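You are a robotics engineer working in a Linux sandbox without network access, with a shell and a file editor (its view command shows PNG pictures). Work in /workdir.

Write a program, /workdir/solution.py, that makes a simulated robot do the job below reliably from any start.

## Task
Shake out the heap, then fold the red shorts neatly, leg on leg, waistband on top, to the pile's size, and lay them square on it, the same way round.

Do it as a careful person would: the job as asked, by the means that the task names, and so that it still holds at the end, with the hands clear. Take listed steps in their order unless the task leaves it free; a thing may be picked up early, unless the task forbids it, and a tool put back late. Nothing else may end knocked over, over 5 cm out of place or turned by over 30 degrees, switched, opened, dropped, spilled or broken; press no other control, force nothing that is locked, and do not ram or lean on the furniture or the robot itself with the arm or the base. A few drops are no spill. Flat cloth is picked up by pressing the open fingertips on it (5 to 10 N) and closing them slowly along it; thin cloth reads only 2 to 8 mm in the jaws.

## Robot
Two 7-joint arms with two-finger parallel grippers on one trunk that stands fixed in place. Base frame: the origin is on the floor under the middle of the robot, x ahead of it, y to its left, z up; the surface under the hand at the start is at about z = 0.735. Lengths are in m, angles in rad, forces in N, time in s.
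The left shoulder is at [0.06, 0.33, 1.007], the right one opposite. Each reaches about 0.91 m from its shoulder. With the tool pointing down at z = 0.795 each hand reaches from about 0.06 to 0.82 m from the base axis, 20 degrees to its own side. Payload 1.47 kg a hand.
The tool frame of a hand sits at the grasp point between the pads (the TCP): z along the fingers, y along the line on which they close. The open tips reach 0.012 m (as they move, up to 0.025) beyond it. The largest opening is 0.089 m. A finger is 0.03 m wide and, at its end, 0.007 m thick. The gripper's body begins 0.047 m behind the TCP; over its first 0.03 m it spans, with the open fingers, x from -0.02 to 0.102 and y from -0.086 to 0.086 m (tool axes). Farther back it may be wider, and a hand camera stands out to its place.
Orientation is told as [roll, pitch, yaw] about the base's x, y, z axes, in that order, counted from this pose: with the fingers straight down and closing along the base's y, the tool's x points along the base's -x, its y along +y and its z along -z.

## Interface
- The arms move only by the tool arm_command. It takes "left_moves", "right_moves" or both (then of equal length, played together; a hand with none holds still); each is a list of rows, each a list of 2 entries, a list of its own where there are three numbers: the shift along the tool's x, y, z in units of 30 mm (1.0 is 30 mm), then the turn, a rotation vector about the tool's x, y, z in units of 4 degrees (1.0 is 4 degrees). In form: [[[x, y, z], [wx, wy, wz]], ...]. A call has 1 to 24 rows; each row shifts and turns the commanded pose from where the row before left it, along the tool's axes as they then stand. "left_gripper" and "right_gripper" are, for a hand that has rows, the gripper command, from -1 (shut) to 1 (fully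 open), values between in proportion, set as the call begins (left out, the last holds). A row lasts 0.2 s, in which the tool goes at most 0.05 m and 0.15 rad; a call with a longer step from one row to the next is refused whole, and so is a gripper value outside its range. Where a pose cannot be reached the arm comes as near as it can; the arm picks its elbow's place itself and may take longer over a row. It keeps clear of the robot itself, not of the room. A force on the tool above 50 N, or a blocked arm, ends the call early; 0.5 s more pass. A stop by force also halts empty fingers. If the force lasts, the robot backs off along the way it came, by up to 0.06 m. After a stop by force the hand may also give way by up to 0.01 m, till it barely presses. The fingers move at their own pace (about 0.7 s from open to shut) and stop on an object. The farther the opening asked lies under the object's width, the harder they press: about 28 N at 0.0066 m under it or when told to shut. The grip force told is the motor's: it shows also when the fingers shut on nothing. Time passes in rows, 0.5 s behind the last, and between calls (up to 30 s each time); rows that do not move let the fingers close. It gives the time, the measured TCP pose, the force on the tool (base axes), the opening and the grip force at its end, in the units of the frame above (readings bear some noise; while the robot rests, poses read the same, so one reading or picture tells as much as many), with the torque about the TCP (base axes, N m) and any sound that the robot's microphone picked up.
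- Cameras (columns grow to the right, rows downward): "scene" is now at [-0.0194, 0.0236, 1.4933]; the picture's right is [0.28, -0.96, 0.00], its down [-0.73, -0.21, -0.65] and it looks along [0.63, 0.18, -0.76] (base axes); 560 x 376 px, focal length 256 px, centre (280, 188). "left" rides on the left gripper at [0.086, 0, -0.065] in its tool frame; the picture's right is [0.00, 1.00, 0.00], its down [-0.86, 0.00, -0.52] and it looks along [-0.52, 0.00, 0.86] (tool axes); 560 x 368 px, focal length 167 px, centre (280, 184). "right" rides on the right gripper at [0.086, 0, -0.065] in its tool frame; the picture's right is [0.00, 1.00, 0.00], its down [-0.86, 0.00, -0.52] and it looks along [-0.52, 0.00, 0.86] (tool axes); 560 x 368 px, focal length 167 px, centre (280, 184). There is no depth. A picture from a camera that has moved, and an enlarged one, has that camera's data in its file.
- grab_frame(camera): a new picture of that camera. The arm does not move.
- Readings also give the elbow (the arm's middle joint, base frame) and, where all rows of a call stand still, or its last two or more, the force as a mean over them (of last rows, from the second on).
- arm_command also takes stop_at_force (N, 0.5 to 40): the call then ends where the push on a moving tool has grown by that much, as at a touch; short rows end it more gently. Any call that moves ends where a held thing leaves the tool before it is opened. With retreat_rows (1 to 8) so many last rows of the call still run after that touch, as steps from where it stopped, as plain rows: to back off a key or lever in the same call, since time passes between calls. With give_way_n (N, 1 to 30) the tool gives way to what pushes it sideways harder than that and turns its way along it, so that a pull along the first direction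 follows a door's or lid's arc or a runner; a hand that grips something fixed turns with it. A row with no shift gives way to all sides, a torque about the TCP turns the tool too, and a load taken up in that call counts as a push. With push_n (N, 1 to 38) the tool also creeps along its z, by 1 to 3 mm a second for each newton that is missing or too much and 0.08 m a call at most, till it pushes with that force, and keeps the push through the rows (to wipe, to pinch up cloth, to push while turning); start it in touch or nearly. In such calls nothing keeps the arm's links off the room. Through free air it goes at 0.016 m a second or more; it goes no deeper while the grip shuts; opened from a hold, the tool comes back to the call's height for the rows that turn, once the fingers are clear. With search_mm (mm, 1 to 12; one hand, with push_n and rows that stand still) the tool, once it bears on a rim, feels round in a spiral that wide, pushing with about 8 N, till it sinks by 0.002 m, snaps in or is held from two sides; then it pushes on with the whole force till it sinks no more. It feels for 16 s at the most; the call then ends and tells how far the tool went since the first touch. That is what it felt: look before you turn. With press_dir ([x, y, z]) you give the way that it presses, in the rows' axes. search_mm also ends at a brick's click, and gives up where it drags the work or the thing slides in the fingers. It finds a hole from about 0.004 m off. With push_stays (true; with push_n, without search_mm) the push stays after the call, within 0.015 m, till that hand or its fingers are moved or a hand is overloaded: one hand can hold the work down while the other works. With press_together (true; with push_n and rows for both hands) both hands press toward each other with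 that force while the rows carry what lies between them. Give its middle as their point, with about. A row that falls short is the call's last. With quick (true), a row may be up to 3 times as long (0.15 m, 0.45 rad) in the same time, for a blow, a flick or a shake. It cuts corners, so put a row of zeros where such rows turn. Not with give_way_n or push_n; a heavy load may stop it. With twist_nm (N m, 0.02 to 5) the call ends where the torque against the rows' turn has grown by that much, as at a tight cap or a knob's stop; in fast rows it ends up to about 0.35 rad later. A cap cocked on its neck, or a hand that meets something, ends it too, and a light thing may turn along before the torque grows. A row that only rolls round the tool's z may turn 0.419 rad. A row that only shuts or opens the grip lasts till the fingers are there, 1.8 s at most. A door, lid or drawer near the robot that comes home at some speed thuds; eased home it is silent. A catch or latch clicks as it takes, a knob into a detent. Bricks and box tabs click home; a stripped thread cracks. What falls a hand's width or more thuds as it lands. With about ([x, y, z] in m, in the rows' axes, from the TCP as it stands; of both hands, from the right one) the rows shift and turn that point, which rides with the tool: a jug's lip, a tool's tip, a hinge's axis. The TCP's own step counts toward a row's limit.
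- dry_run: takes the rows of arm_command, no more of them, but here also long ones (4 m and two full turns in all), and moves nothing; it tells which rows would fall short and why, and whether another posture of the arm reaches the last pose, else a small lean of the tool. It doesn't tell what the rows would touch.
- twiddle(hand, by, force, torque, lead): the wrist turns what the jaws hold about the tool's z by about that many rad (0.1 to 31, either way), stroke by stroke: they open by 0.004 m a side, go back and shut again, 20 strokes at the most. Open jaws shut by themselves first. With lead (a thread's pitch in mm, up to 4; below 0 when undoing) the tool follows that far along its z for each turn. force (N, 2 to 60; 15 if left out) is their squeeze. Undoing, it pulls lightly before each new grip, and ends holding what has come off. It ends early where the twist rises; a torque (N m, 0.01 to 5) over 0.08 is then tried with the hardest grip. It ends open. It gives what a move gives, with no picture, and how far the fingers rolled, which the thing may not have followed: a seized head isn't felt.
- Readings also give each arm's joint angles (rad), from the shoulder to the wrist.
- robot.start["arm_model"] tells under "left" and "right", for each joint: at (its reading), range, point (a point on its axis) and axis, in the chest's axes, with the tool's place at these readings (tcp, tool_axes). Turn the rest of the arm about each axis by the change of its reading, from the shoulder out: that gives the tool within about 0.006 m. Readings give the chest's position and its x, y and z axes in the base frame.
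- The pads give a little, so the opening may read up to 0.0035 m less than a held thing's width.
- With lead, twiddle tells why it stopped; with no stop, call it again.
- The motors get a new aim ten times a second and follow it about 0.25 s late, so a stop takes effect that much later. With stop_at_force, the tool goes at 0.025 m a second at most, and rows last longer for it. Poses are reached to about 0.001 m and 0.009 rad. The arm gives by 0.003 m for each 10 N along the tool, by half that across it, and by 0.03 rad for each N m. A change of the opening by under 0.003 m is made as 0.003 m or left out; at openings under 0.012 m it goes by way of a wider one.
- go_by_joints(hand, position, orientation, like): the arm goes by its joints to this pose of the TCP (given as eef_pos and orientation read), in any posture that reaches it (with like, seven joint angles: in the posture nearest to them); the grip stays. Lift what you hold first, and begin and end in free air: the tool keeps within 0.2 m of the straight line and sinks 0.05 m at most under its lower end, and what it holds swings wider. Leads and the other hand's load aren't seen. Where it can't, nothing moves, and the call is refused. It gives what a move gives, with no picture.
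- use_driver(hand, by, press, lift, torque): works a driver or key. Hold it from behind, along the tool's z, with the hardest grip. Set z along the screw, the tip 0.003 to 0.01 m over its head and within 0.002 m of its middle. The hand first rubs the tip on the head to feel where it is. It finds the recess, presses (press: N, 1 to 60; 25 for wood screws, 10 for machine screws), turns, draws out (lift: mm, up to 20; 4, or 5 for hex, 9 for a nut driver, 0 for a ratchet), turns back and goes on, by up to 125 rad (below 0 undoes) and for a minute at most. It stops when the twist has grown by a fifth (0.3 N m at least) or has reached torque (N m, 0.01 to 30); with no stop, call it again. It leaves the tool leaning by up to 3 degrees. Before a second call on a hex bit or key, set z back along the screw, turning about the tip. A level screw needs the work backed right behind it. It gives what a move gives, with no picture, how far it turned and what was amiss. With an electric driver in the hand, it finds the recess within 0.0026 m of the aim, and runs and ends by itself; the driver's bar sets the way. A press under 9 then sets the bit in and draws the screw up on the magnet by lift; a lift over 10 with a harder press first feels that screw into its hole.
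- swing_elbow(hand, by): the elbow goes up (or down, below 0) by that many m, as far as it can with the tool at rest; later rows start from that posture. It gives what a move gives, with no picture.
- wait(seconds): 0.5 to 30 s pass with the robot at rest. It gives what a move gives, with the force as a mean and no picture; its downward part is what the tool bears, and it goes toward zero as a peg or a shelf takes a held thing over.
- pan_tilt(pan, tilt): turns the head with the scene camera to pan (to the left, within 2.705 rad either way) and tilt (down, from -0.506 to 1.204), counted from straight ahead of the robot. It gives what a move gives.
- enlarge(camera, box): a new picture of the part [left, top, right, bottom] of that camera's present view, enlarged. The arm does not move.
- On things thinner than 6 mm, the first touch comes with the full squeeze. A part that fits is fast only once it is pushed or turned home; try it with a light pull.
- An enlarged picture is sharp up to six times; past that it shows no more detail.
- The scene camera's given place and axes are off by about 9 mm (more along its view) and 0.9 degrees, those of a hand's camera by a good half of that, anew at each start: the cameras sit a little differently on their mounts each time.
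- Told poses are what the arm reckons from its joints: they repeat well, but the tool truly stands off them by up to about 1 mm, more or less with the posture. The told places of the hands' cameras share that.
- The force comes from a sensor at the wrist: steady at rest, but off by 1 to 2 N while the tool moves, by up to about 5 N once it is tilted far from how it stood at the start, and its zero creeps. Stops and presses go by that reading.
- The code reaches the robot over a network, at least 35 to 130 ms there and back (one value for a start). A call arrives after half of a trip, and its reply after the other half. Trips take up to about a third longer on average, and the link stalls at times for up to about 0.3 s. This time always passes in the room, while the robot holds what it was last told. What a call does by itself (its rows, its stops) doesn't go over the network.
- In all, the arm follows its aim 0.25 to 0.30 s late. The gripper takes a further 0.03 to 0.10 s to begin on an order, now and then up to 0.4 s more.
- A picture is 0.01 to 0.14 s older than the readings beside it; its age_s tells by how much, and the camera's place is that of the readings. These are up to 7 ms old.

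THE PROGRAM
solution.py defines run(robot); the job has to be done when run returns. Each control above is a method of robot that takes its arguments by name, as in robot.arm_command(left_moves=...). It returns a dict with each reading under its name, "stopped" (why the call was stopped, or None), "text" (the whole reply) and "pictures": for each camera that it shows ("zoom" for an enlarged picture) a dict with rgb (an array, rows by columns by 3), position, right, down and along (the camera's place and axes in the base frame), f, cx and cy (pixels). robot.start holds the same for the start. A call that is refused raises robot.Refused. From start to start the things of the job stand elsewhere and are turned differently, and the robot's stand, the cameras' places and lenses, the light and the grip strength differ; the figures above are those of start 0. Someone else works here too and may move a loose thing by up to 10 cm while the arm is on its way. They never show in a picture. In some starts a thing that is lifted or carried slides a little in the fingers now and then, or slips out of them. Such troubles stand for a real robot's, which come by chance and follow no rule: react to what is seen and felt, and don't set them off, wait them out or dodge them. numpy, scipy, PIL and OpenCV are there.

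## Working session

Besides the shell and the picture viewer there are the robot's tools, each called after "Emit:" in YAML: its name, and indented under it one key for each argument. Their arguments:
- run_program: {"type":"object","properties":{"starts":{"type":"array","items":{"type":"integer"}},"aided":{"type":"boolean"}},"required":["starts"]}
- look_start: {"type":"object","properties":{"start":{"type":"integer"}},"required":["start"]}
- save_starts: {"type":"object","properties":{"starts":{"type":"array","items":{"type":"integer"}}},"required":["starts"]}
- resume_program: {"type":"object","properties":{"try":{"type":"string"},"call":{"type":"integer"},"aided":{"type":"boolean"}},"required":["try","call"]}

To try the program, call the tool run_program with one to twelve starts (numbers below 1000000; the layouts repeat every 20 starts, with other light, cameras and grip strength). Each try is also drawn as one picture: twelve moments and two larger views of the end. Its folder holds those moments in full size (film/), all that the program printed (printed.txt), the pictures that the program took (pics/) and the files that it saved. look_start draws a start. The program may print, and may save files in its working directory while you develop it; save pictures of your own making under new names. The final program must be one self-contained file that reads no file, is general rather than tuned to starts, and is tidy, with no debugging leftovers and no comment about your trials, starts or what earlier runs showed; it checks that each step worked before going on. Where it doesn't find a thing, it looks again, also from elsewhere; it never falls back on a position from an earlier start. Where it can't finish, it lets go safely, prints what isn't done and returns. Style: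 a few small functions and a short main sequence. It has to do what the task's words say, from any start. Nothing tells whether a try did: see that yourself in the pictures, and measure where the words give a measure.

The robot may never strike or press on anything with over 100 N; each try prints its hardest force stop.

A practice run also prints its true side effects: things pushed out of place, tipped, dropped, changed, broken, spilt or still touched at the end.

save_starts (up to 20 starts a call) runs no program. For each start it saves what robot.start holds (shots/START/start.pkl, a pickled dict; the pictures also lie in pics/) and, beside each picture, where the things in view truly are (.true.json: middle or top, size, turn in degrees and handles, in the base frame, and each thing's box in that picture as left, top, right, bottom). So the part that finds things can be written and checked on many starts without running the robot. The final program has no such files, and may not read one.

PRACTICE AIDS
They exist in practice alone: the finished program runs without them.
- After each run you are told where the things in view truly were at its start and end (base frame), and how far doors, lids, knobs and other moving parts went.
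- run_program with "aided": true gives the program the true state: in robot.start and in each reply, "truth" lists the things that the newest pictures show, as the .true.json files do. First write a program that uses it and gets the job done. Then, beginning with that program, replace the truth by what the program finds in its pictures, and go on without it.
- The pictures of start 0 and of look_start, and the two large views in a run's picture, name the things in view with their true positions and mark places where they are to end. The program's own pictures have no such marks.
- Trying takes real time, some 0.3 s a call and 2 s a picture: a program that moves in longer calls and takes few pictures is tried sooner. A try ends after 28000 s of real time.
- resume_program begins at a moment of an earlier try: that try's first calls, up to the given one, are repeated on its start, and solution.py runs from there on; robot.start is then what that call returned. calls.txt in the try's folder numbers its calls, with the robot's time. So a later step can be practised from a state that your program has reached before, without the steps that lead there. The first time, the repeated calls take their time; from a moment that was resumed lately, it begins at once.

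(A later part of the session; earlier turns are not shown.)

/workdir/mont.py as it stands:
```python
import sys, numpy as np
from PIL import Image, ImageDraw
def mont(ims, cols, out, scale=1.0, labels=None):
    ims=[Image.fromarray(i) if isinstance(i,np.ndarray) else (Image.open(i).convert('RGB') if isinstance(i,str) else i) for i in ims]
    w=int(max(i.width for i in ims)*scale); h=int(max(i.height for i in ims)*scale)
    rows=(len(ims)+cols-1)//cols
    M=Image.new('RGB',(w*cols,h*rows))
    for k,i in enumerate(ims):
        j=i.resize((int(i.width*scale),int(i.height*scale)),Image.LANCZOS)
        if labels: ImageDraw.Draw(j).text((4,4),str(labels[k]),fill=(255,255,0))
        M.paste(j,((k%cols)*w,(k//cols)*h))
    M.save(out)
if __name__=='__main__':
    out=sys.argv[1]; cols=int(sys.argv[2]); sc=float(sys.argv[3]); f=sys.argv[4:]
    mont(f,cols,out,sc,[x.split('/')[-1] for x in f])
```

View /workdir/view/all.png

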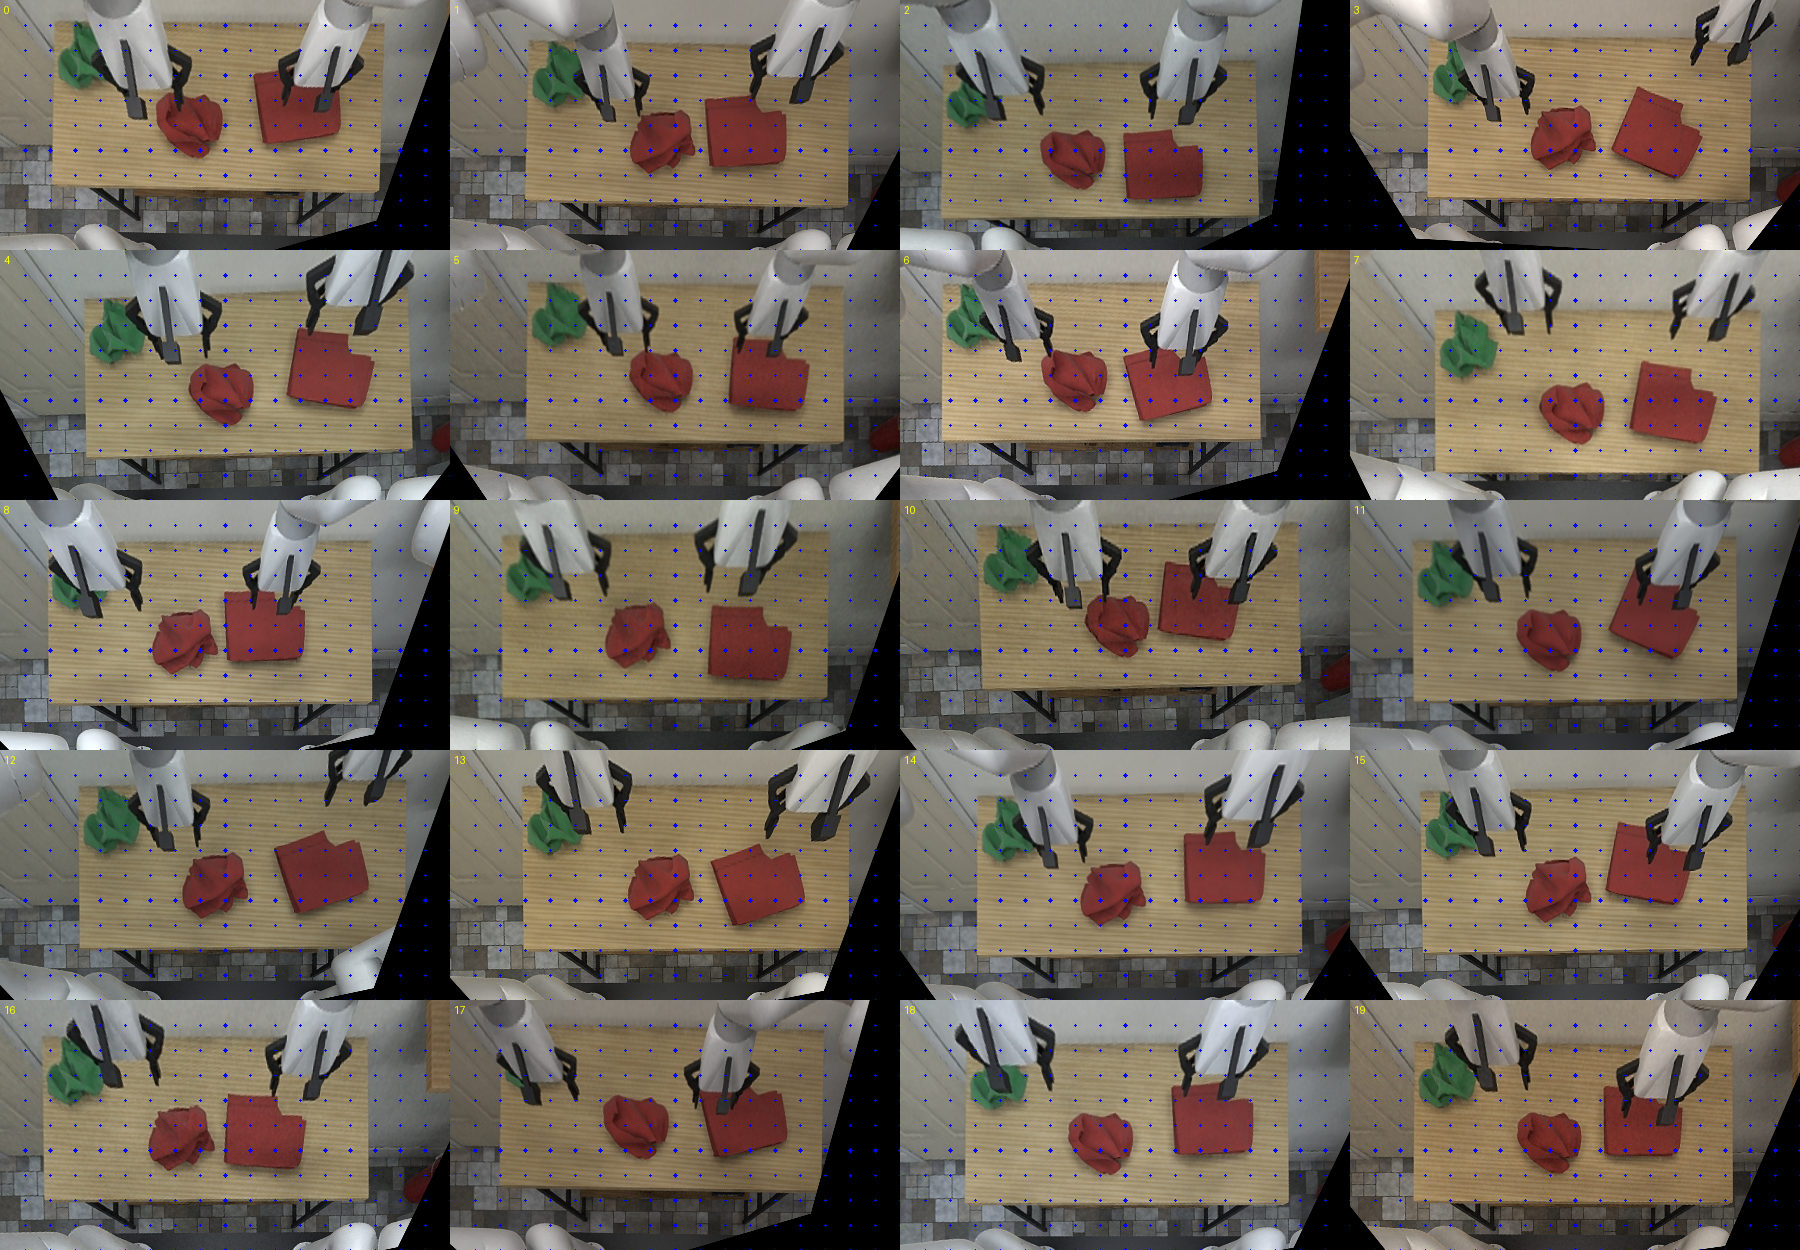

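View /workdir/view/a.png

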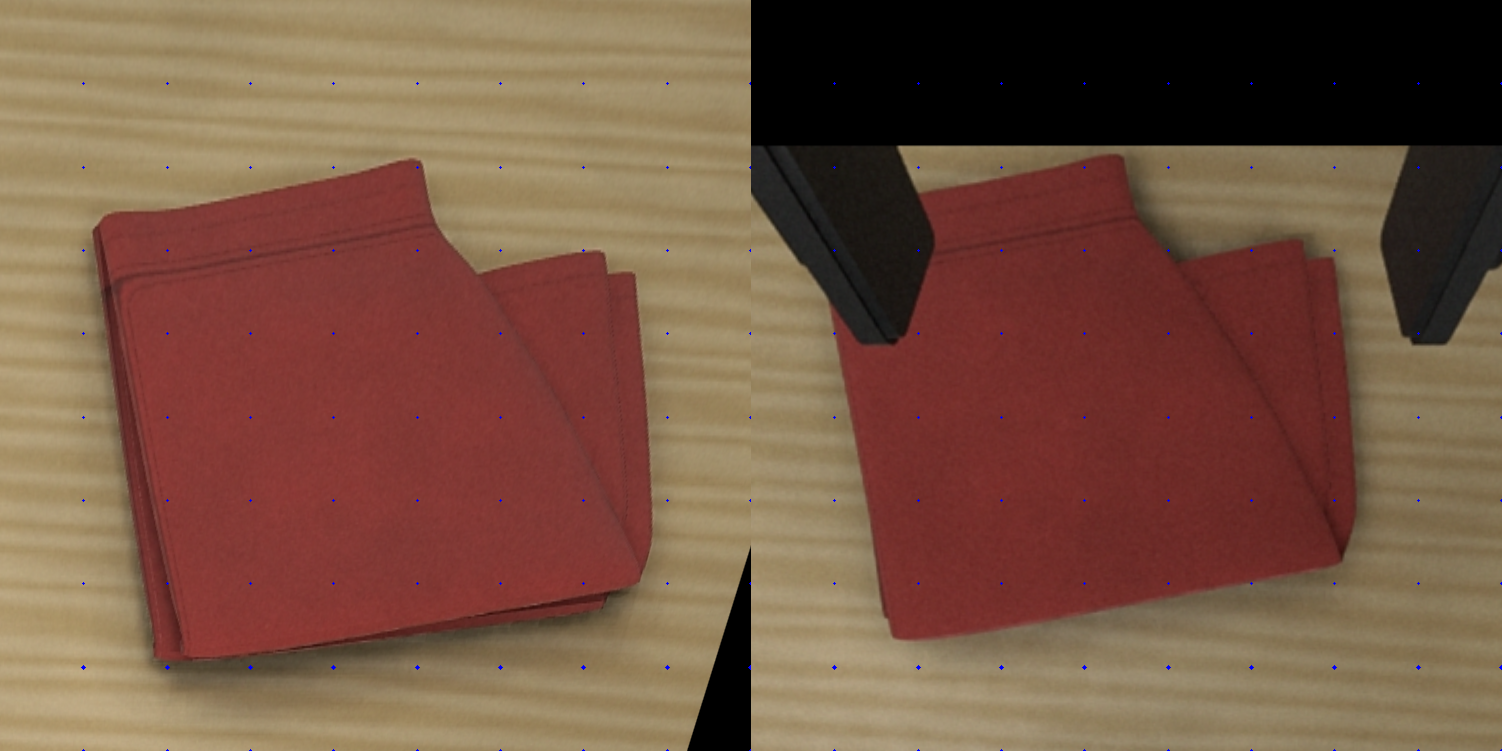

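```bash
cd /workdir; cat > lib1.py <<'E'
import time, json, pickle
import numpy as np, cv2
from scipy.spatial.transform import Rotation as Rot
DOWN=np.diag([-1.,1.,-1.])
HANDS=('left','right')
SH={'left':np.array([0.06,0.33,1.007]),'right':np.array([0.06,-0.33,1.007])}
TZ=0.735
def ori(roll=0,pitch=0,yaw=0):
    return Rot.from_euler('xyz',[roll,pitch,yaw]).as_matrix()@DOWN
def att(az,tilt,spin=0):
    """camera on top; fingers lean by tilt toward azimuth az; spin about the vertical before leaning"""
    return (Rot.from_euler('z',az)*Rot.from_euler('y',-tilt)*Rot.from_euler('z',np.pi+spin)).as_matrix()@DOWN
def azim(h,p): return np.arctan2(p[1]-SH[h][1],p[0]-SH[h][0])
def need_tilt(h,p,lim=0.62):
    d=np.hypot(*(np.array(p)-SH[h])[:2]); z=p[2]-SH[h][2]
    t=np.radians(np.arange(0,101,2.)); r=np.hypot(d-0.2468*np.sin(t)-0.076*np.cos(t),z+0.2468*np.cos(t)-0.076*np.sin(t))
    return t[np.argmax(r<=lim)] if (r<=lim).any() else t[np.argmin(r)]
def nat(h,p,tilt=0,spin=0): return (np.array(p,float),att(azim(h,p),max(tilt,need_tilt(h,p)),spin))
class Rig:
    def __init__(s,robot):
        s.robot=robot; s.last=robot.start; s.n=0; s.truth=robot.start.get('truth'); s.w0=time.time()
    def pos(s,h): return np.array(s.last[h+'_eef_pos'])
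    def rot(s,h): return ori(*s.last[h+'_orientation'])
    def note(s,r,tag=''):
        s.n+=1
        if r.get('truth'): s.truth=r['truth']
        if 'left_eef_pos' not in r: print(f'#{s.n} [{tag}]'); return r
        s.last=r
        print(f"#{s.n} [{tag}] t={r.get('t')} w={time.time()-s.w0:.0f}", *[f"{h[0]}:{np.round(s.pos(h),3).tolist()} F={s.last[h+'_wrist_force']} op={s.last[h+'_opening']}" for h in HANDS], (r.get('stopped') or '')[:110], flush=True)
        return r
    def shorts(s): return [t for t in s.truth if 'football' in t['name']][0]
    def tell(s):
        if s.truth:
            try: print('     truth',{k:v for k,v in s.shorts().items() if k in('own_corners','neck','lies_open','top_z')})
            except IndexError: pass
    def rows(s,h,poses):
        p,R=s.pos(h),s.rot(h); out=[]
        for q,Q in poses:
            out.append([(R.T@(q-p)/0.03).tolist(),(Rot.from_matrix(R.T@Q).as_rotvec()/np.radians(4)).tolist()])
            p,R=q,Q
        return out
    def play(s,paths,tag='',**kw):
        n=len(next(iter(paths.values())))
        rows={h:s.rows(h,p) for h,p in paths.items()}
        for i in range(0,n,24):
            r=s.note(s.robot.arm_command(**{h+'_moves':v[i:i+24] for h,v in rows.items()},**kw),tag)
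            if r['stopped']: break
        for h,p in paths.items():
            e=np.linalg.norm(p[-1][0]-s.pos(h)); a=Rot.from_matrix(p[-1][1]@s.rot(h).T).magnitude()
            if (e>0.008 or a>0.05) and not kw.get('stop_at_force') and not kw.get('push_n'): print(f'     SHORT {h} {e:.3f} {a:.2f}',s.last[h+'_joint angles'])
        return r
    def plan(s,ways,step=0.045,turn=0.14,hold=0):
        """ways: list of {hand: pose or position}"""
        hands=[h for h in HANDS if any(h in w for w in ways)]
        cur={h:(s.pos(h),s.rot(h)) for h in hands}; P={h:[] for h in hands}
        for w in ways:
            G={}; n=w.get('n',1)
            for h in hands:
                g=w.get(h); p,R=(g if isinstance(g,tuple) else (g,None))
                p=cur[h][0] if p is None else np.array(p,float); R=cur[h][1] if R is None else R
                rv=Rot.from_matrix(R@cur[h][1].T).as_rotvec(); G[h]=(p,rv)
                n=max(n,int(np.ceil(np.linalg.norm(p-cur[h][0])/w.get('step',step))),int(np.ceil(np.linalg.norm(rv)/turn)))
            for h,(p,rv) in G.items():
                P[h]+=[(cur[h][0]+(p-cur[h][0])*k/n,Rot.from_rotvec(rv*k/n).as_matrix()@cur[h][1]) for k in range(1,n+1)]
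                cur[h]=P[h][-1]
        for h in hands: P[h]+=[cur[h]]*hold
        return P
    def via(s,tag,ways,step=0.045,turn=0.14,hold=0,grip=None,**kw):
        P=s.plan(ways,step,turn,hold)
        if grip is not None:
            for h in P: kw[h+'_gripper']=grip
        return s.play(P,tag,**kw)
    def go(s,tag='',step=0.045,turn=0.14,hold=0,grip=None,kw={},**goals):
        return s.via(tag,[goals],step,turn,hold,grip,**kw)
    def pic(s,cam):
        r=s.robot.grab_frame(camera=cam); s.note(r,'pic '+cam); return r['pictures'][cam]
    def zoom(s,cam,box):
        r=s.robot.enlarge(camera=cam,box=[int(b) for b in box]); s.note(r,'zoom '+cam); return r['pictures']['zoom']
    def head(s,pan,tilt): s.note(s.robot.pan_tilt(pan=pan,tilt=tilt),'head')
    def flip(s):
        """turn both wrists so that the cameras are on the far side"""
        a={}
        for h,sg in (('left',-1),('right',1)): a[h+'_moves']=[[[0,0,0],[0,0,sg*180/4/8]]]*8
        s.note(s.robot.arm_command(**a),'flip')
    def shake(s,hands,d,n=3):
        a={}
        for h in hands:
            v=(s.rot(h).T@np.array(d)/0.03); z=[0,0,0]
            a[h+'_moves']=[[v.tolist(),z],[z,z],[(-v).tolist(),z],[z,z]]*n
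        s.note(s.robot.arm_command(quick=True,**a),'shake')
    def pinch(s,poses,force=7,opening=1.0,z=TZ):
        """poses: {hand:(xy,R)}"""
        s.via('over',[{h:(np.r_[p[:2],z+0.10],R) for h,(p,R) in poses.items()},{h:(np.r_[p[:2],z+0.035],R) for h,(p,R) in poses.items()}],grip=opening)
        s.go('press',hold=4,kw=dict(push_n=force),**{h:None for h in poses})
        for g in np.linspace(opening,-1,4)[1:]:
            s.go('close',grip=float(g),kw=dict(push_n=force),**{h:None for h in poses})
def project(c,P):
    d=np.asarray(P,float)-c['position']; z=d@c['along']
    return np.stack([c['cx']+c['f']*(d@c['right'])/z,c['cy']+c['f']*(d@c['down'])/z],-1)
def onplane(c,uv,z=TZ):
    uv=np.asarray(uv,float)
    d=c['along']+(uv[...,:1]-c['cx'])/c['f']*c['right']+(uv[...,1:]-c['cy'])/c['f']*c['down']
    return c['position']+d*((z-c['position'][2])/d[...,2:])
def red(rgb):
    f=cv2.GaussianBlur(rgb.astype(np.float32),(0,0),0.8)
    return ((f[...,1]<0.6*f[...,0])&(f[...,2]<0.7*f[...,0])&(f[...,0]>30)).astype(np.uint8)
def zoom_on(g,c,pts):
    uv=project(c,pts); lo=uv.min(0); hi=uv.max(0)
    return g.zoom('scene',[max(0,lo[0]),max(0,lo[1]),min(560,hi[0]),min(376,hi[1])])
E
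cat lib1.py > solution.py; cat >> solution.py <<'E'
def tail(g,h,pile):
    c=g.pic('scene')
    z=zoom_on(g,c,[[x,y,TZ] for x in (0.3,0.8) for y in (0.0,0.6)])
    m=red(z['rgb']); v,u=np.nonzero(m); P=onplane(z,np.c_[u+.5,v+.5],TZ+0.005)
    d=P[:,:2]-pile['centre'][:2]; a=np.radians(pile['yaw'])
    ok=(np.abs(d@[np.cos(a),np.sin(a)])>0.2)|(np.abs(d@[-np.sin(a),np.cos(a)])>0.2)
    P=P[ok&(P[:,0]<0.85)]
    return P
def run(robot):
    g=Rig(robot)
    heap=np.array(g.shorts()['centre'])
    pile=[t for t in g.truth if 'folded' in t['name']][0]
    y0=pile['centre'][1]+0.18
    g.flip()
    g.head(0.25,0.85)
    g.go('over',left=nat('left',heap+[0,0,0.12]),right=nat('right',[0.4,-0.35,1.05]),grip=0.4)
    g.go('down',left=[heap[0],heap[1],0.815])
    g.go('close',left=None,grip=-1)
    g.via('lift',[dict(left=nat('left',[0.5,y0+0.15,1.1])),dict(left=nat('left',[0.5,y0+0.15,1.42],1.2))])
    g.shake(['left'],[0,0,-0.12])
    g.pic('scene'); g.tell()
    # lay the tail down
    g.via('lay',[dict(left=nat('left',[0.5,y0+0.12,1.25],0.8)),dict(left=nat('left',[0.45,y0+0.45,0.95],0.3))])
    g.tell()
    P=tail(g,'left',pile)
    d=np.array([0.1,-1,0]); d/=np.linalg.norm(d)
    k=P@d; tip=P[k>k.max()-0.03].mean(0); print('tip',tip)
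    g.pinch({'right':(tip,nat('right',tip)[1])},opening=0.5)
    g.go('open',left=None,grip=1)
    g.via('lift',[dict(right=nat('right',[0.5,y0+0.2,1.0]),left=nat('left',[0.35,0.62,1.05])),dict(right=nat('right',[0.48,y0+0.22,1.5],1.4))])
    g.shake(['right'],[0,0,-0.12])
    g.pic('scene'); g.tell()
    g.via('lay',[dict(right=nat('right',[0.5,y0+0.3,1.42],1.2)),dict(right=nat('right',[0.42,y0-0.1,1.1],0.3))])
    g.tell()
    P=tail(g,'right',pile)
    d=np.array([0.2,1,0]); d/=np.linalg.norm(d)
    k=P@d; tip=P[k>k.max()-0.03].mean(0); print('tip',tip)
    g.pinch({'left':(tip,nat('left',tip)[1])},opening=0.5)
    g.go('lift',left=nat('left',[0.5,y0+0.22+0.29,1.25],0.9),right=nat('right',[0.5,y0+0.22-0.29,1.25],0.9))
    g.pic('scene'); g.tell()
E
```

```text
(no output)
```

Emit:
run_program:
  starts: [0,1,4]
  aided: true

```text
start 0: the program ran to its end; ended at 56 s after 30 calls; force stops 0; side effects: shorts is still touched; picture: runs/004_start0/film.png
truly, at the start (base frame, m): red football shorts middle [0.581, 0.169, 0.768], its own corners (two of the hem, then the upper outer ends) [[0.53, 0.179, 0.736], [0.535, 0.061, 0.736], [0.644, 0.047, 0.739], [0.671, 0.197, 0.738]], the middle of its top edge [0.6, 0.092, 0.736], 18% lying open; folded red shorts middle [0.667, -0.266, 0.759], turned -79.0 degrees; folded red shorts middle [0.661, -0.261, 0.743], turned -81.0 degrees
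truly, at the end (base frame, m): red football shorts middle [0.491, 0.43, 0.995], its own corners (two of the hem, then the upper outer ends) [[0.431, 0.521, 0.742], [0.566, 0.391, 1.051], [0.483, 0.331, 0.949], [0.516, 0.39, 0.784]], the middle of its top edge [0.427, 0.374, 0.901], 12% lying open
335, 0.023, 0.771] F=[0.5, 0.2, 0.0] op=0.0667 
#13 [press] t=27.9 w=309 l:[0.449, 0.363, 0.95] F=[0.0, 0.1, -1.1] op=0.0062 r:[0.335, 0.022, 0.756] F=[0.0, 0.0, 0.0] op=0.0667 
#14 [close] t=29.1 w=319 l:[0.449, 0.363, 0.95] F=[0.0, 0.1, -1.1] op=0.0062 r:[0.338, 0.021, 0.758] F=[1.6, -3.1, 6.3] op=0.0456 
#15 [close] t=30.1 w=328 l:[0.449, 0.363, 0.95] F=[0.0, 0.1, -1.1] op=0.0062 r:[0.338, 0.021, 0.76] F=[1.8, -5.0, 10.3] op=0.0226 
#16 [close] t=31.2 w=338 l:[0.45, 0.363, 0.95] F=[0.1, 0.1, -1.2] op=0.0062 r:[0.335, 0.022, 0.757] F=[0.2, -0.1, -0.1] op=0.0 
#17 [open] t=32.6 w=355 l:[0.45, 0.363, 0.951] F=[-0.2, 0.0, -0.2] op=0.0889 r:[0.335, 0.022, 0.757] F=[0.1, -0.1, 0.0] op=0.0 
#18 [lift] t=37.0 w=374 l:[0.349, 0.62, 1.05] F=[-0.2, 0.2, 0.0] op=0.0889 r:[0.482, 0.133, 1.5] F=[-0.4, -2.8, 0.7] op=0.0 
#19 [shake] t=40.6 w=384 l:[0.349, 0.62, 1.05] F=[-0.1, 0.1, 0.0] op=0.0889 r:[0.482, 0.133, 1.5] F=[-0.4, -2.7, 1.0] op=0.0 
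#20 [pic scene]
     truth {'top_z': 0.805, 'own_corners': [[0.48, 0.132, 0.736], [0.484, 0.275, 0.783], [0.39, 0.28, 0.772], [0.46, 0.123, 0.751]], 'lies_open': 0.27, 'neck': [0.377, 0.275, 0.749]}
#21 [lay] t=44.4 w=394 l:[0.349, 0.62, 1.05] F=[-0.1, 0.2, 0.0] op=0.0889 r:[0.421, -0.186, 1.1] F=[-0.3, -0.6, 0.0] op=0.0 
     truth {'top_z': 0.805, 'own_corners': [[0.48, 0.132, 0.736], [0.484, 0.275, 0.783], [0.39, 0.28, 0.772], [0.46, 0.123, 0.751]], 'lies_open': 0.27, 'neck': [0.377, 0.275, 0.749]}
#22 [pic scene]
#23 [zoom scene]
tip [0.52842501 0.47076999 0.74      ]
#24 [over] t=47.3 w=407 l:[0.528, 0.47, 0.769] F=[-0.3, 0.0, 0.4] op=0.0667 r:[0.421, -0.186, 1.1] F=[-0.4, -0.7, 0.1] op=0.0 
#25 [press] t=48.9 w=425 l:[0.529, 0.47, 0.759] F=[-0.5, -0.2, 4.0] op=0.0671 r:[0.421, -0.186, 1.1] F=[-0.4, -0.8, 0.1] op=0.0 
#26 [close] t=50.2 w=439 l:[0.531, 0.468, 0.762] F=[0.7, -2.8, 8.4] op=0.0452 r:[0.421, -0.186, 1.1] F=[-0.3, -0.8, 0.1] op=0.0 
#27 [close] t=51.6 w=459 l:[0.53, 0.469, 0.764] F=[1.0, -2.2, 7.2] op=0.0203 r:[0.421, -0.186, 1.1] F=[-0.3, -0.7, 0.1] op=0.0 
#28 [close] t=53.4 w=485 l:[0.529, 0.47, 0.764] F=[0.1, -0.2, 5.4] op=0.0035 r:[0.421, -0.186, 1.1] F=[-0.3, -0.7, 0.2] op=0.0 
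#29 [lift] t=56.3 w=518 l:[0.503, 0.422, 1.246] F=[-0.2, 0.2, -2.5] op=0.0035 r:[0.501, -0.156, 1.249] F=[-0.5, -2.0, 0.7] op=0.0 
#30 [pic scene]
     truth {'top_z': 1.236, 'own_corners': [[0.433, 0.527, 0.743], [0.567, 0.391, 1.05], [0.482, 0.332, 0.949], [0.514, 0.393, 0.783]], 'lies_open': 0.13, 'neck': [0.425, 0.378, 0.901]}

start 1: the program ran to its end; ended at 64 s after 30 calls; force stops 0; side effects: shorts is still touched; picture: runs/004_start1/film.png
truly, at the start (base frame, m): red football shorts middle [0.529, 0.051, 0.768], its own corners (two of the hem, then the upper outer ends) [[0.58, 0.042, 0.736], [0.575, 0.159, 0.736], [0.466, 0.173, 0.739], [0.439, 0.024, 0.738]], the middle of its top edge [0.51, 0.128, 0.736], 18% lying open; folded red shorts middle [0.579, -0.278, 0.759], turned -83.0 degrees; folded red shorts middle [0.572, -0.276, 0.743], turned -86.0 degrees
truly, at the end (base frame, m): red football shorts middle [0.515, 0.059, 1.128], its own corners (two of the hem, then the upper outer ends) [[0.592, -0.15, 1.098], [0.526, 0.398, 1.243], [0.486, 0.178, 0.93], [0.454, 0.002, 0.939]], the middle of its top edge [0.559, 0.102, 0.966], 22% lying open; light switch rocker middle [0.935, 0.45, 1.193], turned to 7.0 degrees (shut -7.0, open 7.0)
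truly, parts that move: light switch rocker turns from -7 (shut) to 7 (open) degrees: 7 at the start, 7 to 7 on the way, 7 at the end
281 l:[0.45, 0.352, 0.951] F=[-0.9, 0.8, 0.2] op=0.0 r:[0.532, -0.02, 0.774] F=[-1.7, 0.5, 8.6] op=0.0445 
#15 [close] t=29.7 w=306 l:[0.45, 0.352, 0.951] F=[-1.0, 0.7, 0.2] op=0.0 r:[0.533, -0.022, 0.776] F=[-0.2, -0.1, 7.5] op=0.0195 
#16 [close] t=31.4 w=333 l:[0.45, 0.352, 0.951] F=[-0.9, 0.7, 0.2] op=0.0 r:[0.533, -0.022, 0.777] F=[-1.4, -1.0, 9.4] op=0.0083 
#17 [open] t=33.6 w=368 l:[0.45, 0.352, 0.95] F=[-1.0, 0.4, 0.2] op=0.0888 r:[0.533, -0.022, 0.777] F=[-1.0, -0.7, 9.4] op=0.0083 
#18 [lift] t=38.9 w=427 l:[0.35, 0.62, 1.05] F=[0.3, 0.1, -0.3] op=0.0888 r:[0.482, 0.122, 1.495] F=[-0.5, 0.0, -2.6] op=0.0064 
#19 [shake] t=42.4 w=471 l:[0.35, 0.62, 1.05] F=[0.1, -0.1, -0.2] op=0.0888 r:[0.482, 0.122, 1.495] F=[0.0, 0.4, -3.2] op=0.0061 
#20 [pic scene]
     truth {'top_z': 1.534, 'own_corners': [[0.604, 0.098, 1.394], [0.42, 0.188, 1.036], [0.547, 0.234, 1.106], [0.564, 0.12, 1.371]], 'lies_open': 0.11, 'neck': [0.588, 0.215, 1.275]}
#21 [lay] t=46.2 w=513 l:[0.35, 0.62, 1.05] F=[0.1, -0.5, 0.0] op=0.0888 r:[0.42, -0.199, 1.1] F=[0.0, -0.2, -1.5] op=0.0061 
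     truth {'top_z': 1.108, 'own_corners': [[0.442, -0.255, 0.938], [0.453, 0.04, 0.739], [0.501, -0.11, 0.736], [0.453, -0.236, 0.91]], 'lies_open': 0.2, 'neck': [0.548, -0.158, 0.824]}
#22 [pic scene]
#23 [zoom scene]
tip [0.42425321 0.02568618 0.74      ]
#24 [over] t=50.6 w=563 l:[0.424, 0.026, 0.768] F=[-0.1, -0.3, -0.3] op=0.0669 r:[0.42, -0.199, 1.1] F=[-0.1, 0.3, -1.6] op=0.0061 
#25 [press] t=52.2 w=588 l:[0.424, 0.026, 0.756] F=[-0.9, 1.0, 4.1] op=0.0672 r:[0.42, -0.199, 1.1] F=[0.0, 0.3, -1.8] op=0.0061 
#26 [close] t=53.7 w=613 l:[0.425, 0.023, 0.76] F=[-1.3, -1.8, 8.2] op=0.0424 r:[0.42, -0.199, 1.1] F=[-0.3, 0.1, -1.7] op=0.0061 
#27 [close] t=55.1 w=634 l:[0.425, 0.024, 0.762] F=[-0.4, -2.1, 6.5] op=0.0216 r:[0.42, -0.199, 1.1] F=[-0.1, 0.1, -1.7] op=0.0061 
#28 [close] t=60.7 w=729 l:[0.424, 0.024, 0.761] F=[-0.7, -1.6, 6.7] op=0.0048 r:[0.42, -0.199, 1.1] F=[-0.1, 0.1, -1.8] op=0.0061 
#29 [lift] t=64.2 w=784 l:[0.499, 0.392, 1.247] F=[-3.2, -33.8, -0.5] op=0.0064 r:[0.495, -0.145, 1.25] F=[1.7, 34.4, -2.3] op=0.0061 
     SHORT left 0.020 0.06 [0.028, -0.675, -0.12, 2.251, -0.162, 0.668, 0.094]
     SHORT right 0.023 0.04 [0.675, -0.586, -0.202, 2.187, -0.269, 0.634, 0.199]
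#30 [pic scene]
     truth {'top_z': 1.274, 'own_corners': [[0.587, -0.168, 1.098], [0.526, 0.398, 1.243], [0.495, 0.179, 0.931], [0.491, -0.003, 0.935]], 'lies_open': 0.21, 'neck': [0.559, 0.105, 0.969]}

start 4: the program ran to its end; ended at 54 s after 30 calls; force stops 0; side effects: shorts is still touched; picture: runs/004_start4/film.png
truly, at the start (base frame, m): red football shorts middle [0.531, 0.019, 0.768], its own corners (two of the hem, then the upper outer ends) [[0.48, 0.029, 0.736], [0.485, -0.089, 0.736], [0.594, -0.103, 0.739], [0.621, 0.046, 0.738]], the middle of its top edge [0.55, -0.058, 0.736], 18% lying open; folded red shorts middle [0.609, -0.428, 0.759], turned -99.0 degrees
truly, at the end (base frame, m): red football shorts middle [0.539, -0.068, 1.19], its own corners (two of the hem, then the upper outer ends) [[0.525, -0.312, 1.222], [0.521, 0.276, 1.237], [0.513, -0.071, 0.984], [0.489, -0.317, 1.227]], the middle of its top edge [0.532, -0.208, 1.1], 18% lying open
t=23.8 w=290 l:[0.45, 0.201, 0.95] F=[0.1, 0.0, -1.1] op=0.0057 r:[0.478, -0.025, 0.761] F=[0.5, 0.6, 3.4] op=0.0671 
#14 [close] t=24.8 w=305 l:[0.449, 0.201, 0.95] F=[0.1, 0.0, -1.2] op=0.0057 r:[0.478, -0.022, 0.764] F=[-2.1, 2.7, 8.3] op=0.0452 
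#15 [close] t=26.2 w=323 l:[0.449, 0.201, 0.95] F=[0.1, -0.1, -1.2] op=0.0057 r:[0.478, -0.022, 0.766] F=[-1.8, 1.6, 7.0] op=0.0195 
#16 [close] t=27.4 w=339 l:[0.449, 0.201, 0.95] F=[0.1, -0.1, -1.2] op=0.0057 r:[0.478, -0.023, 0.767] F=[-2.1, 1.6, 10.5] op=0.0081 
#17 [open] t=28.9 w=360 l:[0.449, 0.201, 0.951] F=[0.2, 0.3, 0.3] op=0.0884 r:[0.478, -0.023, 0.767] F=[-2.3, 1.6, 10.6] op=0.0081 
#18 [lift] t=34.0 w=421 l:[0.351, 0.62, 1.049] F=[0.0, 0.1, 0.2] op=0.0884 r:[0.484, -0.027, 1.494] F=[3.4, 2.2, -2.3] op=0.0057 
#19 [shake] t=37.2 w=462 l:[0.351, 0.62, 1.049] F=[0.2, 0.2, 0.2] op=0.0889 r:[0.484, -0.028, 1.494] F=[4.0, 2.0, -3.5] op=0.0052 
#20 [pic scene]
     truth {'top_z': 1.523, 'own_corners': [[0.512, -0.009, 1.481], [0.439, 0.03, 0.89], [0.475, -0.029, 1.157], [0.487, -0.029, 1.468]], 'lies_open': 0.09, 'neck': [0.48, -0.026, 1.339]}
#21 [lay] t=41.0 w=505 l:[0.351, 0.62, 1.049] F=[0.1, 0.2, 0.4] op=0.0884 r:[0.42, -0.347, 1.099] F=[0.6, 0.5, -1.4] op=0.0052 
     truth {'top_z': 1.107, 'own_corners': [[0.424, -0.349, 1.063], [0.428, -0.035, 0.737], [0.377, -0.318, 0.737], [0.397, -0.349, 1.087]], 'lies_open': 0.2, 'neck': [0.391, -0.346, 0.905]}
#22 [pic scene]
#23 [zoom scene]
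tip [ 0.42745107 -0.03601348  0.74      ]
#24 [over] t=45.5 w=549 l:[0.426, -0.036, 0.769] F=[0.1, -0.1, 1.1] op=0.0668 r:[0.42, -0.347, 1.1] F=[0.6, 0.0, -1.6] op=0.0052 
#25 [press] t=47.1 w=572 l:[0.426, -0.036, 0.762] F=[-0.1, 0.1, 3.6] op=0.0668 r:[0.42, -0.347, 1.1] F=[0.5, 0.0, -1.5] op=0.0052 
#26 [close] t=48.1 w=590 l:[0.426, -0.038, 0.763] F=[-1.6, -0.7, 6.1] op=0.0445 r:[0.42, -0.347, 1.1] F=[0.3, 0.0, -1.3] op=0.0052 
#27 [close] t=49.3 w=612 l:[0.426, -0.039, 0.764] F=[-2.2, -1.2, 7.8] op=0.0229 r:[0.42, -0.347, 1.1] F=[0.5, -0.1, -1.5] op=0.0052 
#28 [close] t=50.5 w=633 l:[0.426, -0.039, 0.764] F=[-1.4, -1.9, 7.0] op=0.0075 r:[0.42, -0.347, 1.1] F=[0.3, 0.1, -1.5] op=0.0052 
#29 [lift] t=53.8 w=689 l:[0.498, 0.257, 1.25] F=[0.0, -7.9, -1.4] op=0.0068 r:[0.5, -0.313, 1.25] F=[1.9, 9.3, -1.8] op=0.0057 
#30 [pic scene]
     truth {'top_z': 1.281, 'own_corners': [[0.525, -0.312, 1.222], [0.521, 0.276, 1.237], [0.515, -0.072, 0.984], [0.489, -0.317, 1.227]], 'lies_open': 0.17, 'neck': [0.533, -0.209, 1.1]}
```

```bash
cd /workdir; for s in 0 1 4; do ls -l --time-style=full-iso runs/004_start$s/film.png; head -18 runs/004_start$s/printed.txt | cut -c1-230; done; python3 - <<'E'
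from mont import mont
import glob
f=[]
for s in (0,1,4):
    a=sorted(glob.glob(f'runs/004_start{s}/pics/*scene.png'))[1:]; z=sorted(glob.glob(f'runs/004_start{s}/pics/*zoom.png'))
    f+= [a[0],a[1],a[2],a[3],a[4]]
mont(f,5,'view/a.png',0.72,[x[9:16]+x[-14:] for x in f])
E
```

```text
-rw-r--r-- 1 agent agent 1455210 1970-01-01 00:00:00.000000000 +0000 runs/004_start0/film.png
#1 [flip] t=2.2 w=3 l:[0.355, 0.165, 1.094] F=[-0.1, 0.0, 0.1] op=0.0889 r:[0.43, -0.171, 1.028] F=[-0.1, -0.1, 0.3] op=0.0889 
#2 [head] t=3.3 w=5 l:[0.355, 0.165, 1.095] F=[0.0, 0.2, 0.0] op=0.0889 r:[0.43, -0.171, 1.028] F=[0.0, 0.0, 0.0] op=0.0889 
#3 [over] t=5.8 w=9 l:[0.582, 0.169, 0.888] F=[-0.3, 0.2, -0.1] op=0.062 r:[0.399, -0.35, 1.05] F=[0.1, 0.0, 0.0] op=0.062 
#4 [down] t=7.0 w=21 l:[0.581, 0.169, 0.816] F=[-0.2, 0.4, 1.4] op=0.062 r:[0.399, -0.35, 1.05] F=[0.0, 0.0, 0.0] op=0.062 
#5 [close] t=12.6 w=116 l:[0.581, 0.169, 0.816] F=[0.1, -0.1, 1.7] op=0.007 r:[0.399, -0.35, 1.05] F=[0.1, 0.1, 0.0] op=0.062 
#6 [lift] t=16.4 w=167 l:[0.501, 0.067, 1.419] F=[0.3, 0.4, -3.1] op=0.0062 r:[0.399, -0.35, 1.05] F=[0.1, 0.0, 0.0] op=0.062 
#7 [shake] t=19.6 w=210 l:[0.5, 0.068, 1.419] F=[0.2, 0.5, -3.1] op=0.0062 r:[0.399, -0.35, 1.05] F=[0.0, -0.1, -0.1] op=0.062 
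#8 [pic scene]
     truth {'top_z': 1.442, 'own_corners': [[0.522, 0.124, 0.959], [0.542, -0.01, 1.255], [0.497, 0.006, 1.197], [0.536, 0.036, 1.001]], 'lies_open': 0.11, 'neck': [0.499, 0.003, 1.143]}
#9 [lay] t=23.1 w=254 l:[0.449, 0.364, 0.95] F=[0.1, 0.2, -1.0] op=0.0062 r:[0.399, -0.35, 1.05] F=[0.0, 0.0, -0.1] op=0.062 
     truth {'top_z': 0.951, 'own_corners': [[0.479, 0.132, 0.736], [0.469, 0.259, 0.786], [0.385, 0.281, 0.763], [0.458, 0.123, 0.75]], 'lies_open': 0.2, 'neck': [0.376, 0.278, 0.74]}
#10 [pic scene]
#11 [zoom scene]
tip [0.33661846 0.02242526 0.74      ]
#12 [over] t=26.3 w=294 l:[0.45, 0.363, 0.95] F=[0.1, 0.0, -1.1] op=0.0062 r:[0.335, 0.023, 0.771] F=[0.5, 0.2, 0.0] op=0.0667 
#13 [press] t=27.9 w=309 l:[0.449, 0.363, 0.95] F=[0.0, 0.1, -1.1] op=0.0062 r:[0.335, 0.022, 0.756] F=[0.0, 0.0, 0.0] op=0.0667 
#14 [close] t=29.1 w=319 l:[0.449, 0.363, 0.95] F=[0.0, 0.1, -1.1] op=0.0062 r:[0.338, 0.021, 0.758] F=[1.6, -3.1, 6.3] op=0.0456 
#15 [close] t=30.1 w=328 l:[0.449, 0.363, 0.95] F=[0.0, 0.1, -1.1] op=0.0062 r:[0.338, 0.021, 0.76] F=[1.8, -5.0, 10.3] op=0.0226 
-rw-r--r-- 1 agent agent 1483802 1970-01-01 00:00:00.000000000 +0000 runs/004_start1/film.png
#1 [flip] t=2.2 w=3 l:[0.435, 0.157, 0.998] F=[0.1, -0.3, 0.1] op=0.0888 r:[0.411, -0.212, 1.075] F=[0.0, 0.3, 0.4] op=0.0888 
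#2 [head] t=3.4 w=5 l:[0.435, 0.157, 0.998] F=[0.1, 0.2, 0.1] op=0.0888 r:[0.411, -0.212, 1.075] F=[0.3, 0.1, 0.3] op=0.0888 
#3 [over] t=5.6 w=9 l:[0.528, 0.052, 0.887] F=[0.1, 0.0, 0.2] op=0.0621 r:[0.4, -0.348, 1.05] F=[0.0, 0.4, 0.3] op=0.0621 
#4 [down] t=6.8 w=21 l:[0.529, 0.05, 0.816] F=[-0.1, 0.1, 1.0] op=0.0621 r:[0.4, -0.348, 1.049] F=[-0.4, 0.0, -0.3] op=0.0621 
#5 [close] t=12.4 w=105 l:[0.53, 0.051, 0.816] F=[-0.1, 0.5, 1.1] op=0.0077 r:[0.4, -0.348, 1.049] F=[0.0, 0.2, -0.3] op=0.0621 
#6 [lift] t=16.4 w=161 l:[0.497, 0.052, 1.42] F=[-2.1, 1.5, -1.1] op=0.0064 r:[0.4, -0.348, 1.049] F=[-0.1, 0.3, 0.0] op=0.0621 
#7 [shake] t=17.7 w=187 l:[0.497, 0.052, 1.42] F=[-1.5, 1.1, 1.2] op=0.0 r:[0.4, -0.348, 1.049] F=[-0.2, -0.1, 0.2] op=0.0621 stopped in row 4 (left hand): the held thing left the tool; the commanded pose is now the measured one
#8 [pic scene]
     truth {'top_z': 0.813, 'own_corners': [[0.566, -0.075, 0.736], [0.506, 0.144, 0.736], [0.544, 0.102, 0.737], [0.564, 0.061, 0.737]], 'lies_open': 0.22, 'neck': [0.558, 0.095, 0.736]}
#9 [lay] t=22.0 w=211 l:[0.45, 0.352, 0.95] F=[-0.9, 0.9, 0.3] op=0.0 r:[0.4, -0.348, 1.049] F=[-0.1, -0.1, -0.1] op=0.0621 
     truth {'top_z': 0.813, 'own_corners': [[0.566, -0.075, 0.736], [0.506, 0.144, 0.736], [0.544, 0.102, 0.737], [0.564, 0.061, 0.737]], 'lies_open': 0.22, 'neck': [0.558, 0.095, 0.736]}
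#10 [pic scene]
#11 [zoom scene]
tip [ 0.53123557 -0.0239036   0.74      ]
#12 [over] t=25.2 w=230 l:[0.45, 0.352, 0.95] F=[-0.9, 0.9, 0.1] op=0.0 r:[0.532, -0.022, 0.774] F=[-0.9, 0.0, 6.6] op=0.0675 
#13 [press] t=26.8 w=256 l:[0.45, 0.352, 0.95] F=[-0.9, 0.7, 0.2] op=0.0 r:[0.532, -0.022, 0.773] F=[-0.7, 0.1, 6.5] op=0.0643 
#14 [close] t=28.3 w=281 l:[0.45, 0.352, 0.951] F=[-0.9, 0.8, 0.2] op=0.0 r:[0.532, -0.02, 0.774] F=[-1.7, 0.5, 8.6] op=0.0445 
#15 [close] t=29.7 w=306 l:[0.45, 0.352, 0.951] F=[-1.0, 0.7, 0.2] op=0.0 r:[0.533, -0.022, 0.776] F=[-0.2, -0.1, 7.5] op=0.0195 
-rw-r--r-- 1 agent agent 1432371 1970-01-01 00:00:00.000000000 +0000 runs/004_start4/film.png
#1 [flip] t=2.3 w=4 l:[0.384, 0.079, 1.083] F=[0.2, 0.4, 0.2] op=0.0889 r:[0.4, -0.233, 1.107] F=[-0.2, 0.1, 0.1] op=0.0889 
#2 [head] t=3.6 w=6 l:[0.384, 0.079, 1.083] F=[0.0, 0.2, 0.3] op=0.0889 r:[0.4, -0.233, 1.108] F=[0.0, 0.2, 0.2] op=0.0889 
#3 [over] t=5.4 w=9 l:[0.531, 0.019, 0.888] F=[-0.3, -0.9, 0.7] op=0.0619 r:[0.4, -0.351, 1.05] F=[0.1, -0.4, 0.2] op=0.0619 
#4 [down] t=6.4 w=20 l:[0.531, 0.019, 0.816] F=[0.1, -0.2, 1.3] op=0.0619 r:[0.4, -0.351, 1.05] F=[-0.3, 0.0, -0.1] op=0.0619 
#5 [close] t=8.7 w=65 l:[0.531, 0.019, 0.816] F=[0.3, -0.4, 1.8] op=0.0065 r:[0.4, -0.351, 1.05] F=[-0.3, 0.0, 0.0] op=0.0619 
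#6 [lift] t=12.5 w=126 l:[0.502, -0.095, 1.419] F=[0.2, -0.3, -3.0] op=0.006 r:[0.4, -0.351, 1.05] F=[0.1, -0.2, 0.0] op=0.0619 
#7 [shake] t=15.7 w=177 l:[0.501, -0.094, 1.42] F=[0.0, -0.7, -3.0] op=0.006 r:[0.4, -0.351, 1.05] F=[-0.1, -0.1, 0.0] op=0.0619 
#8 [pic scene]
     truth {'top_z': 1.447, 'own_corners': [[0.519, -0.037, 0.96], [0.532, -0.173, 1.267], [0.526, -0.173, 1.213], [0.523, -0.143, 1.008]], 'lies_open': 0.1, 'neck': [0.538, -0.175, 1.155]}
#9 [lay] t=19.2 w=224 l:[0.449, 0.201, 0.95] F=[0.0, -0.1, -0.7] op=0.0057 r:[0.4, -0.351, 1.05] F=[0.0, -0.2, -0.1] op=0.0619 
     truth {'top_z': 0.953, 'own_corners': [[0.475, -0.039, 0.737], [0.457, 0.12, 0.777], [0.443, 0.109, 0.766], [0.456, -0.043, 0.753]], 'lies_open': 0.2, 'neck': [0.437, 0.068, 0.768]}
#10 [pic scene]
#11 [zoom scene]
tip [ 0.47703348 -0.02569424  0.74      ]
#12 [over] t=22.2 w=268 l:[0.45, 0.201, 0.95] F=[0.1, -0.2, -1.0] op=0.0057 r:[0.478, -0.026, 0.77] F=[0.0, -0.3, 0.5] op=0.0668 
#13 [press] t=23.8 w=290 l:[0.45, 0.201, 0.95] F=[0.1, 0.0, -1.1] op=0.0057 r:[0.478, -0.025, 0.761] F=[0.5, 0.6, 3.4] op=0.0671 
#14 [close] t=24.8 w=305 l:[0.449, 0.201, 0.95] F=[0.1, 0.0, -1.2] op=0.0057 r:[0.478, -0.022, 0.764] F=[-2.1, 2.7, 8.3] op=0.0452 
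#15 [close] t=26.2 w=323 l:[0.449, 0.201, 0.95] F=[0.1, -0.1, -1.2] op=0.0057 r:[0.478, -0.022, 0.766] F=[-1.8, 1.6, 7.0] op=0.0195 
```

View /workdir/view/a.png

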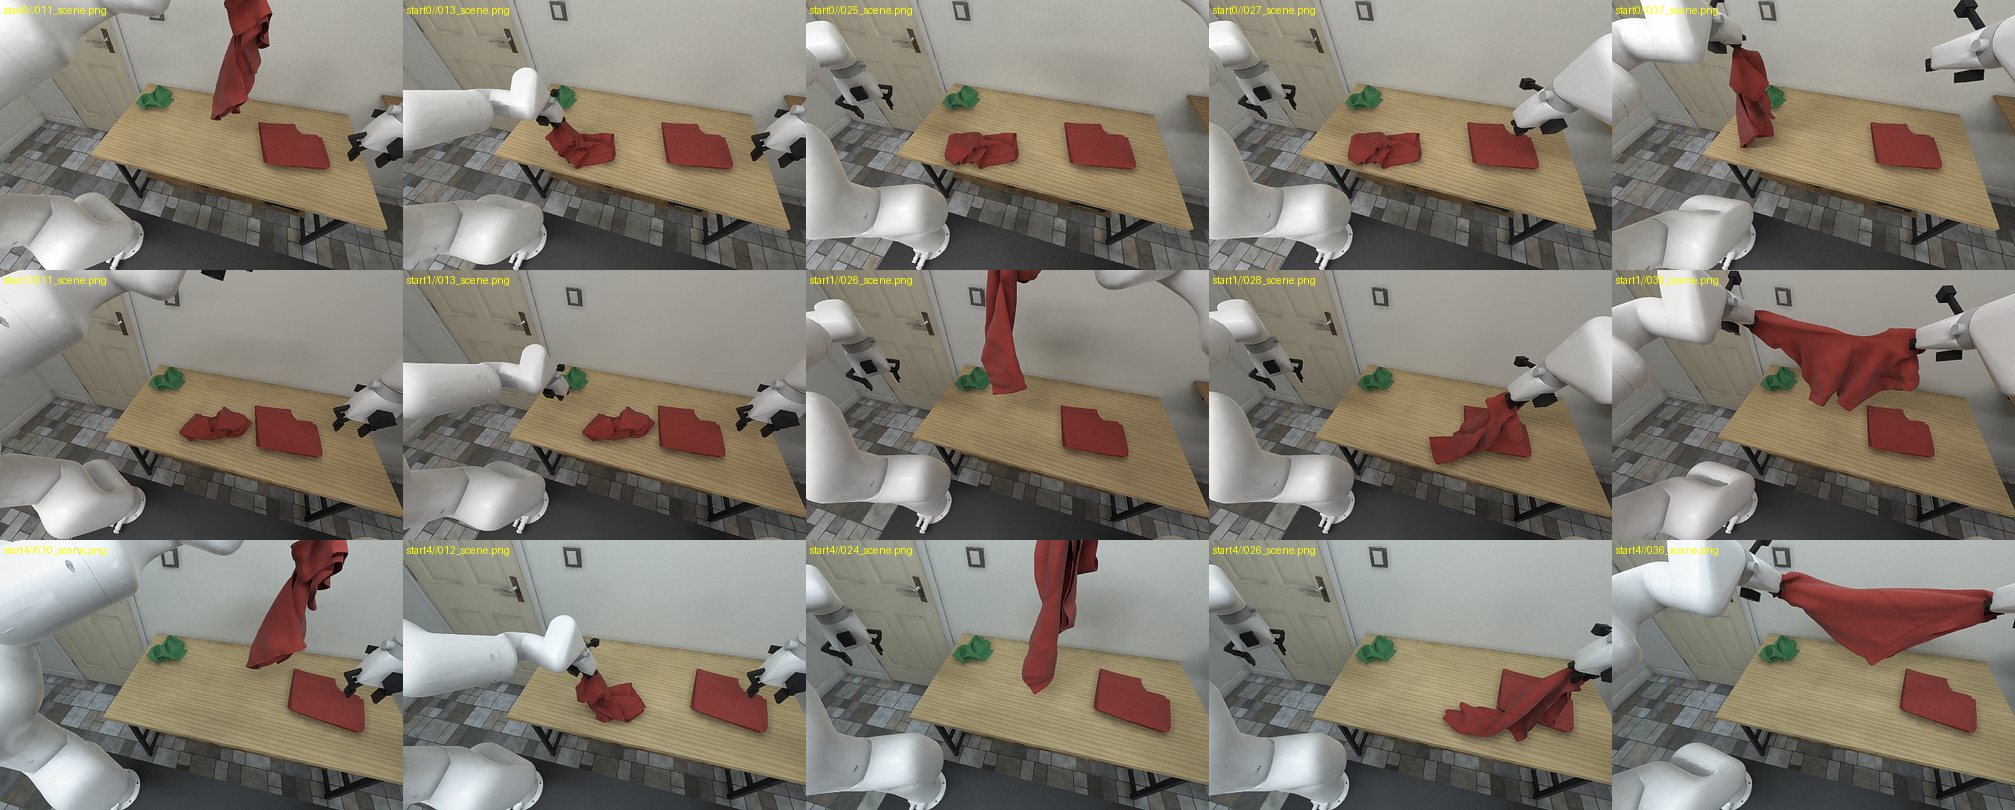

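```bash
cd /workdir; python3 - <<'E'
from mont import mont
import glob, numpy as np
from PIL import Image
from lib1 import red
f=[]
for s in (0,1,4):
    f+=sorted(glob.glob(f'runs/004_start{s}/pics/*zoom.png'))
ims=[]
for x in f:
    im=np.array(Image.open(x).convert('RGB')); print(im.shape); ims.append(im)
m=red(ims[0]); o=ims[0].copy(); o[m>0]=(255,0,255)
mont(ims+[o],4,'view/a.png',0.9)
E
```

```text
(376, 560, 3)
(376, 560, 3)
(376, 560, 3)
(376, 560, 3)
(376, 560, 3)
(376, 560, 3)
```

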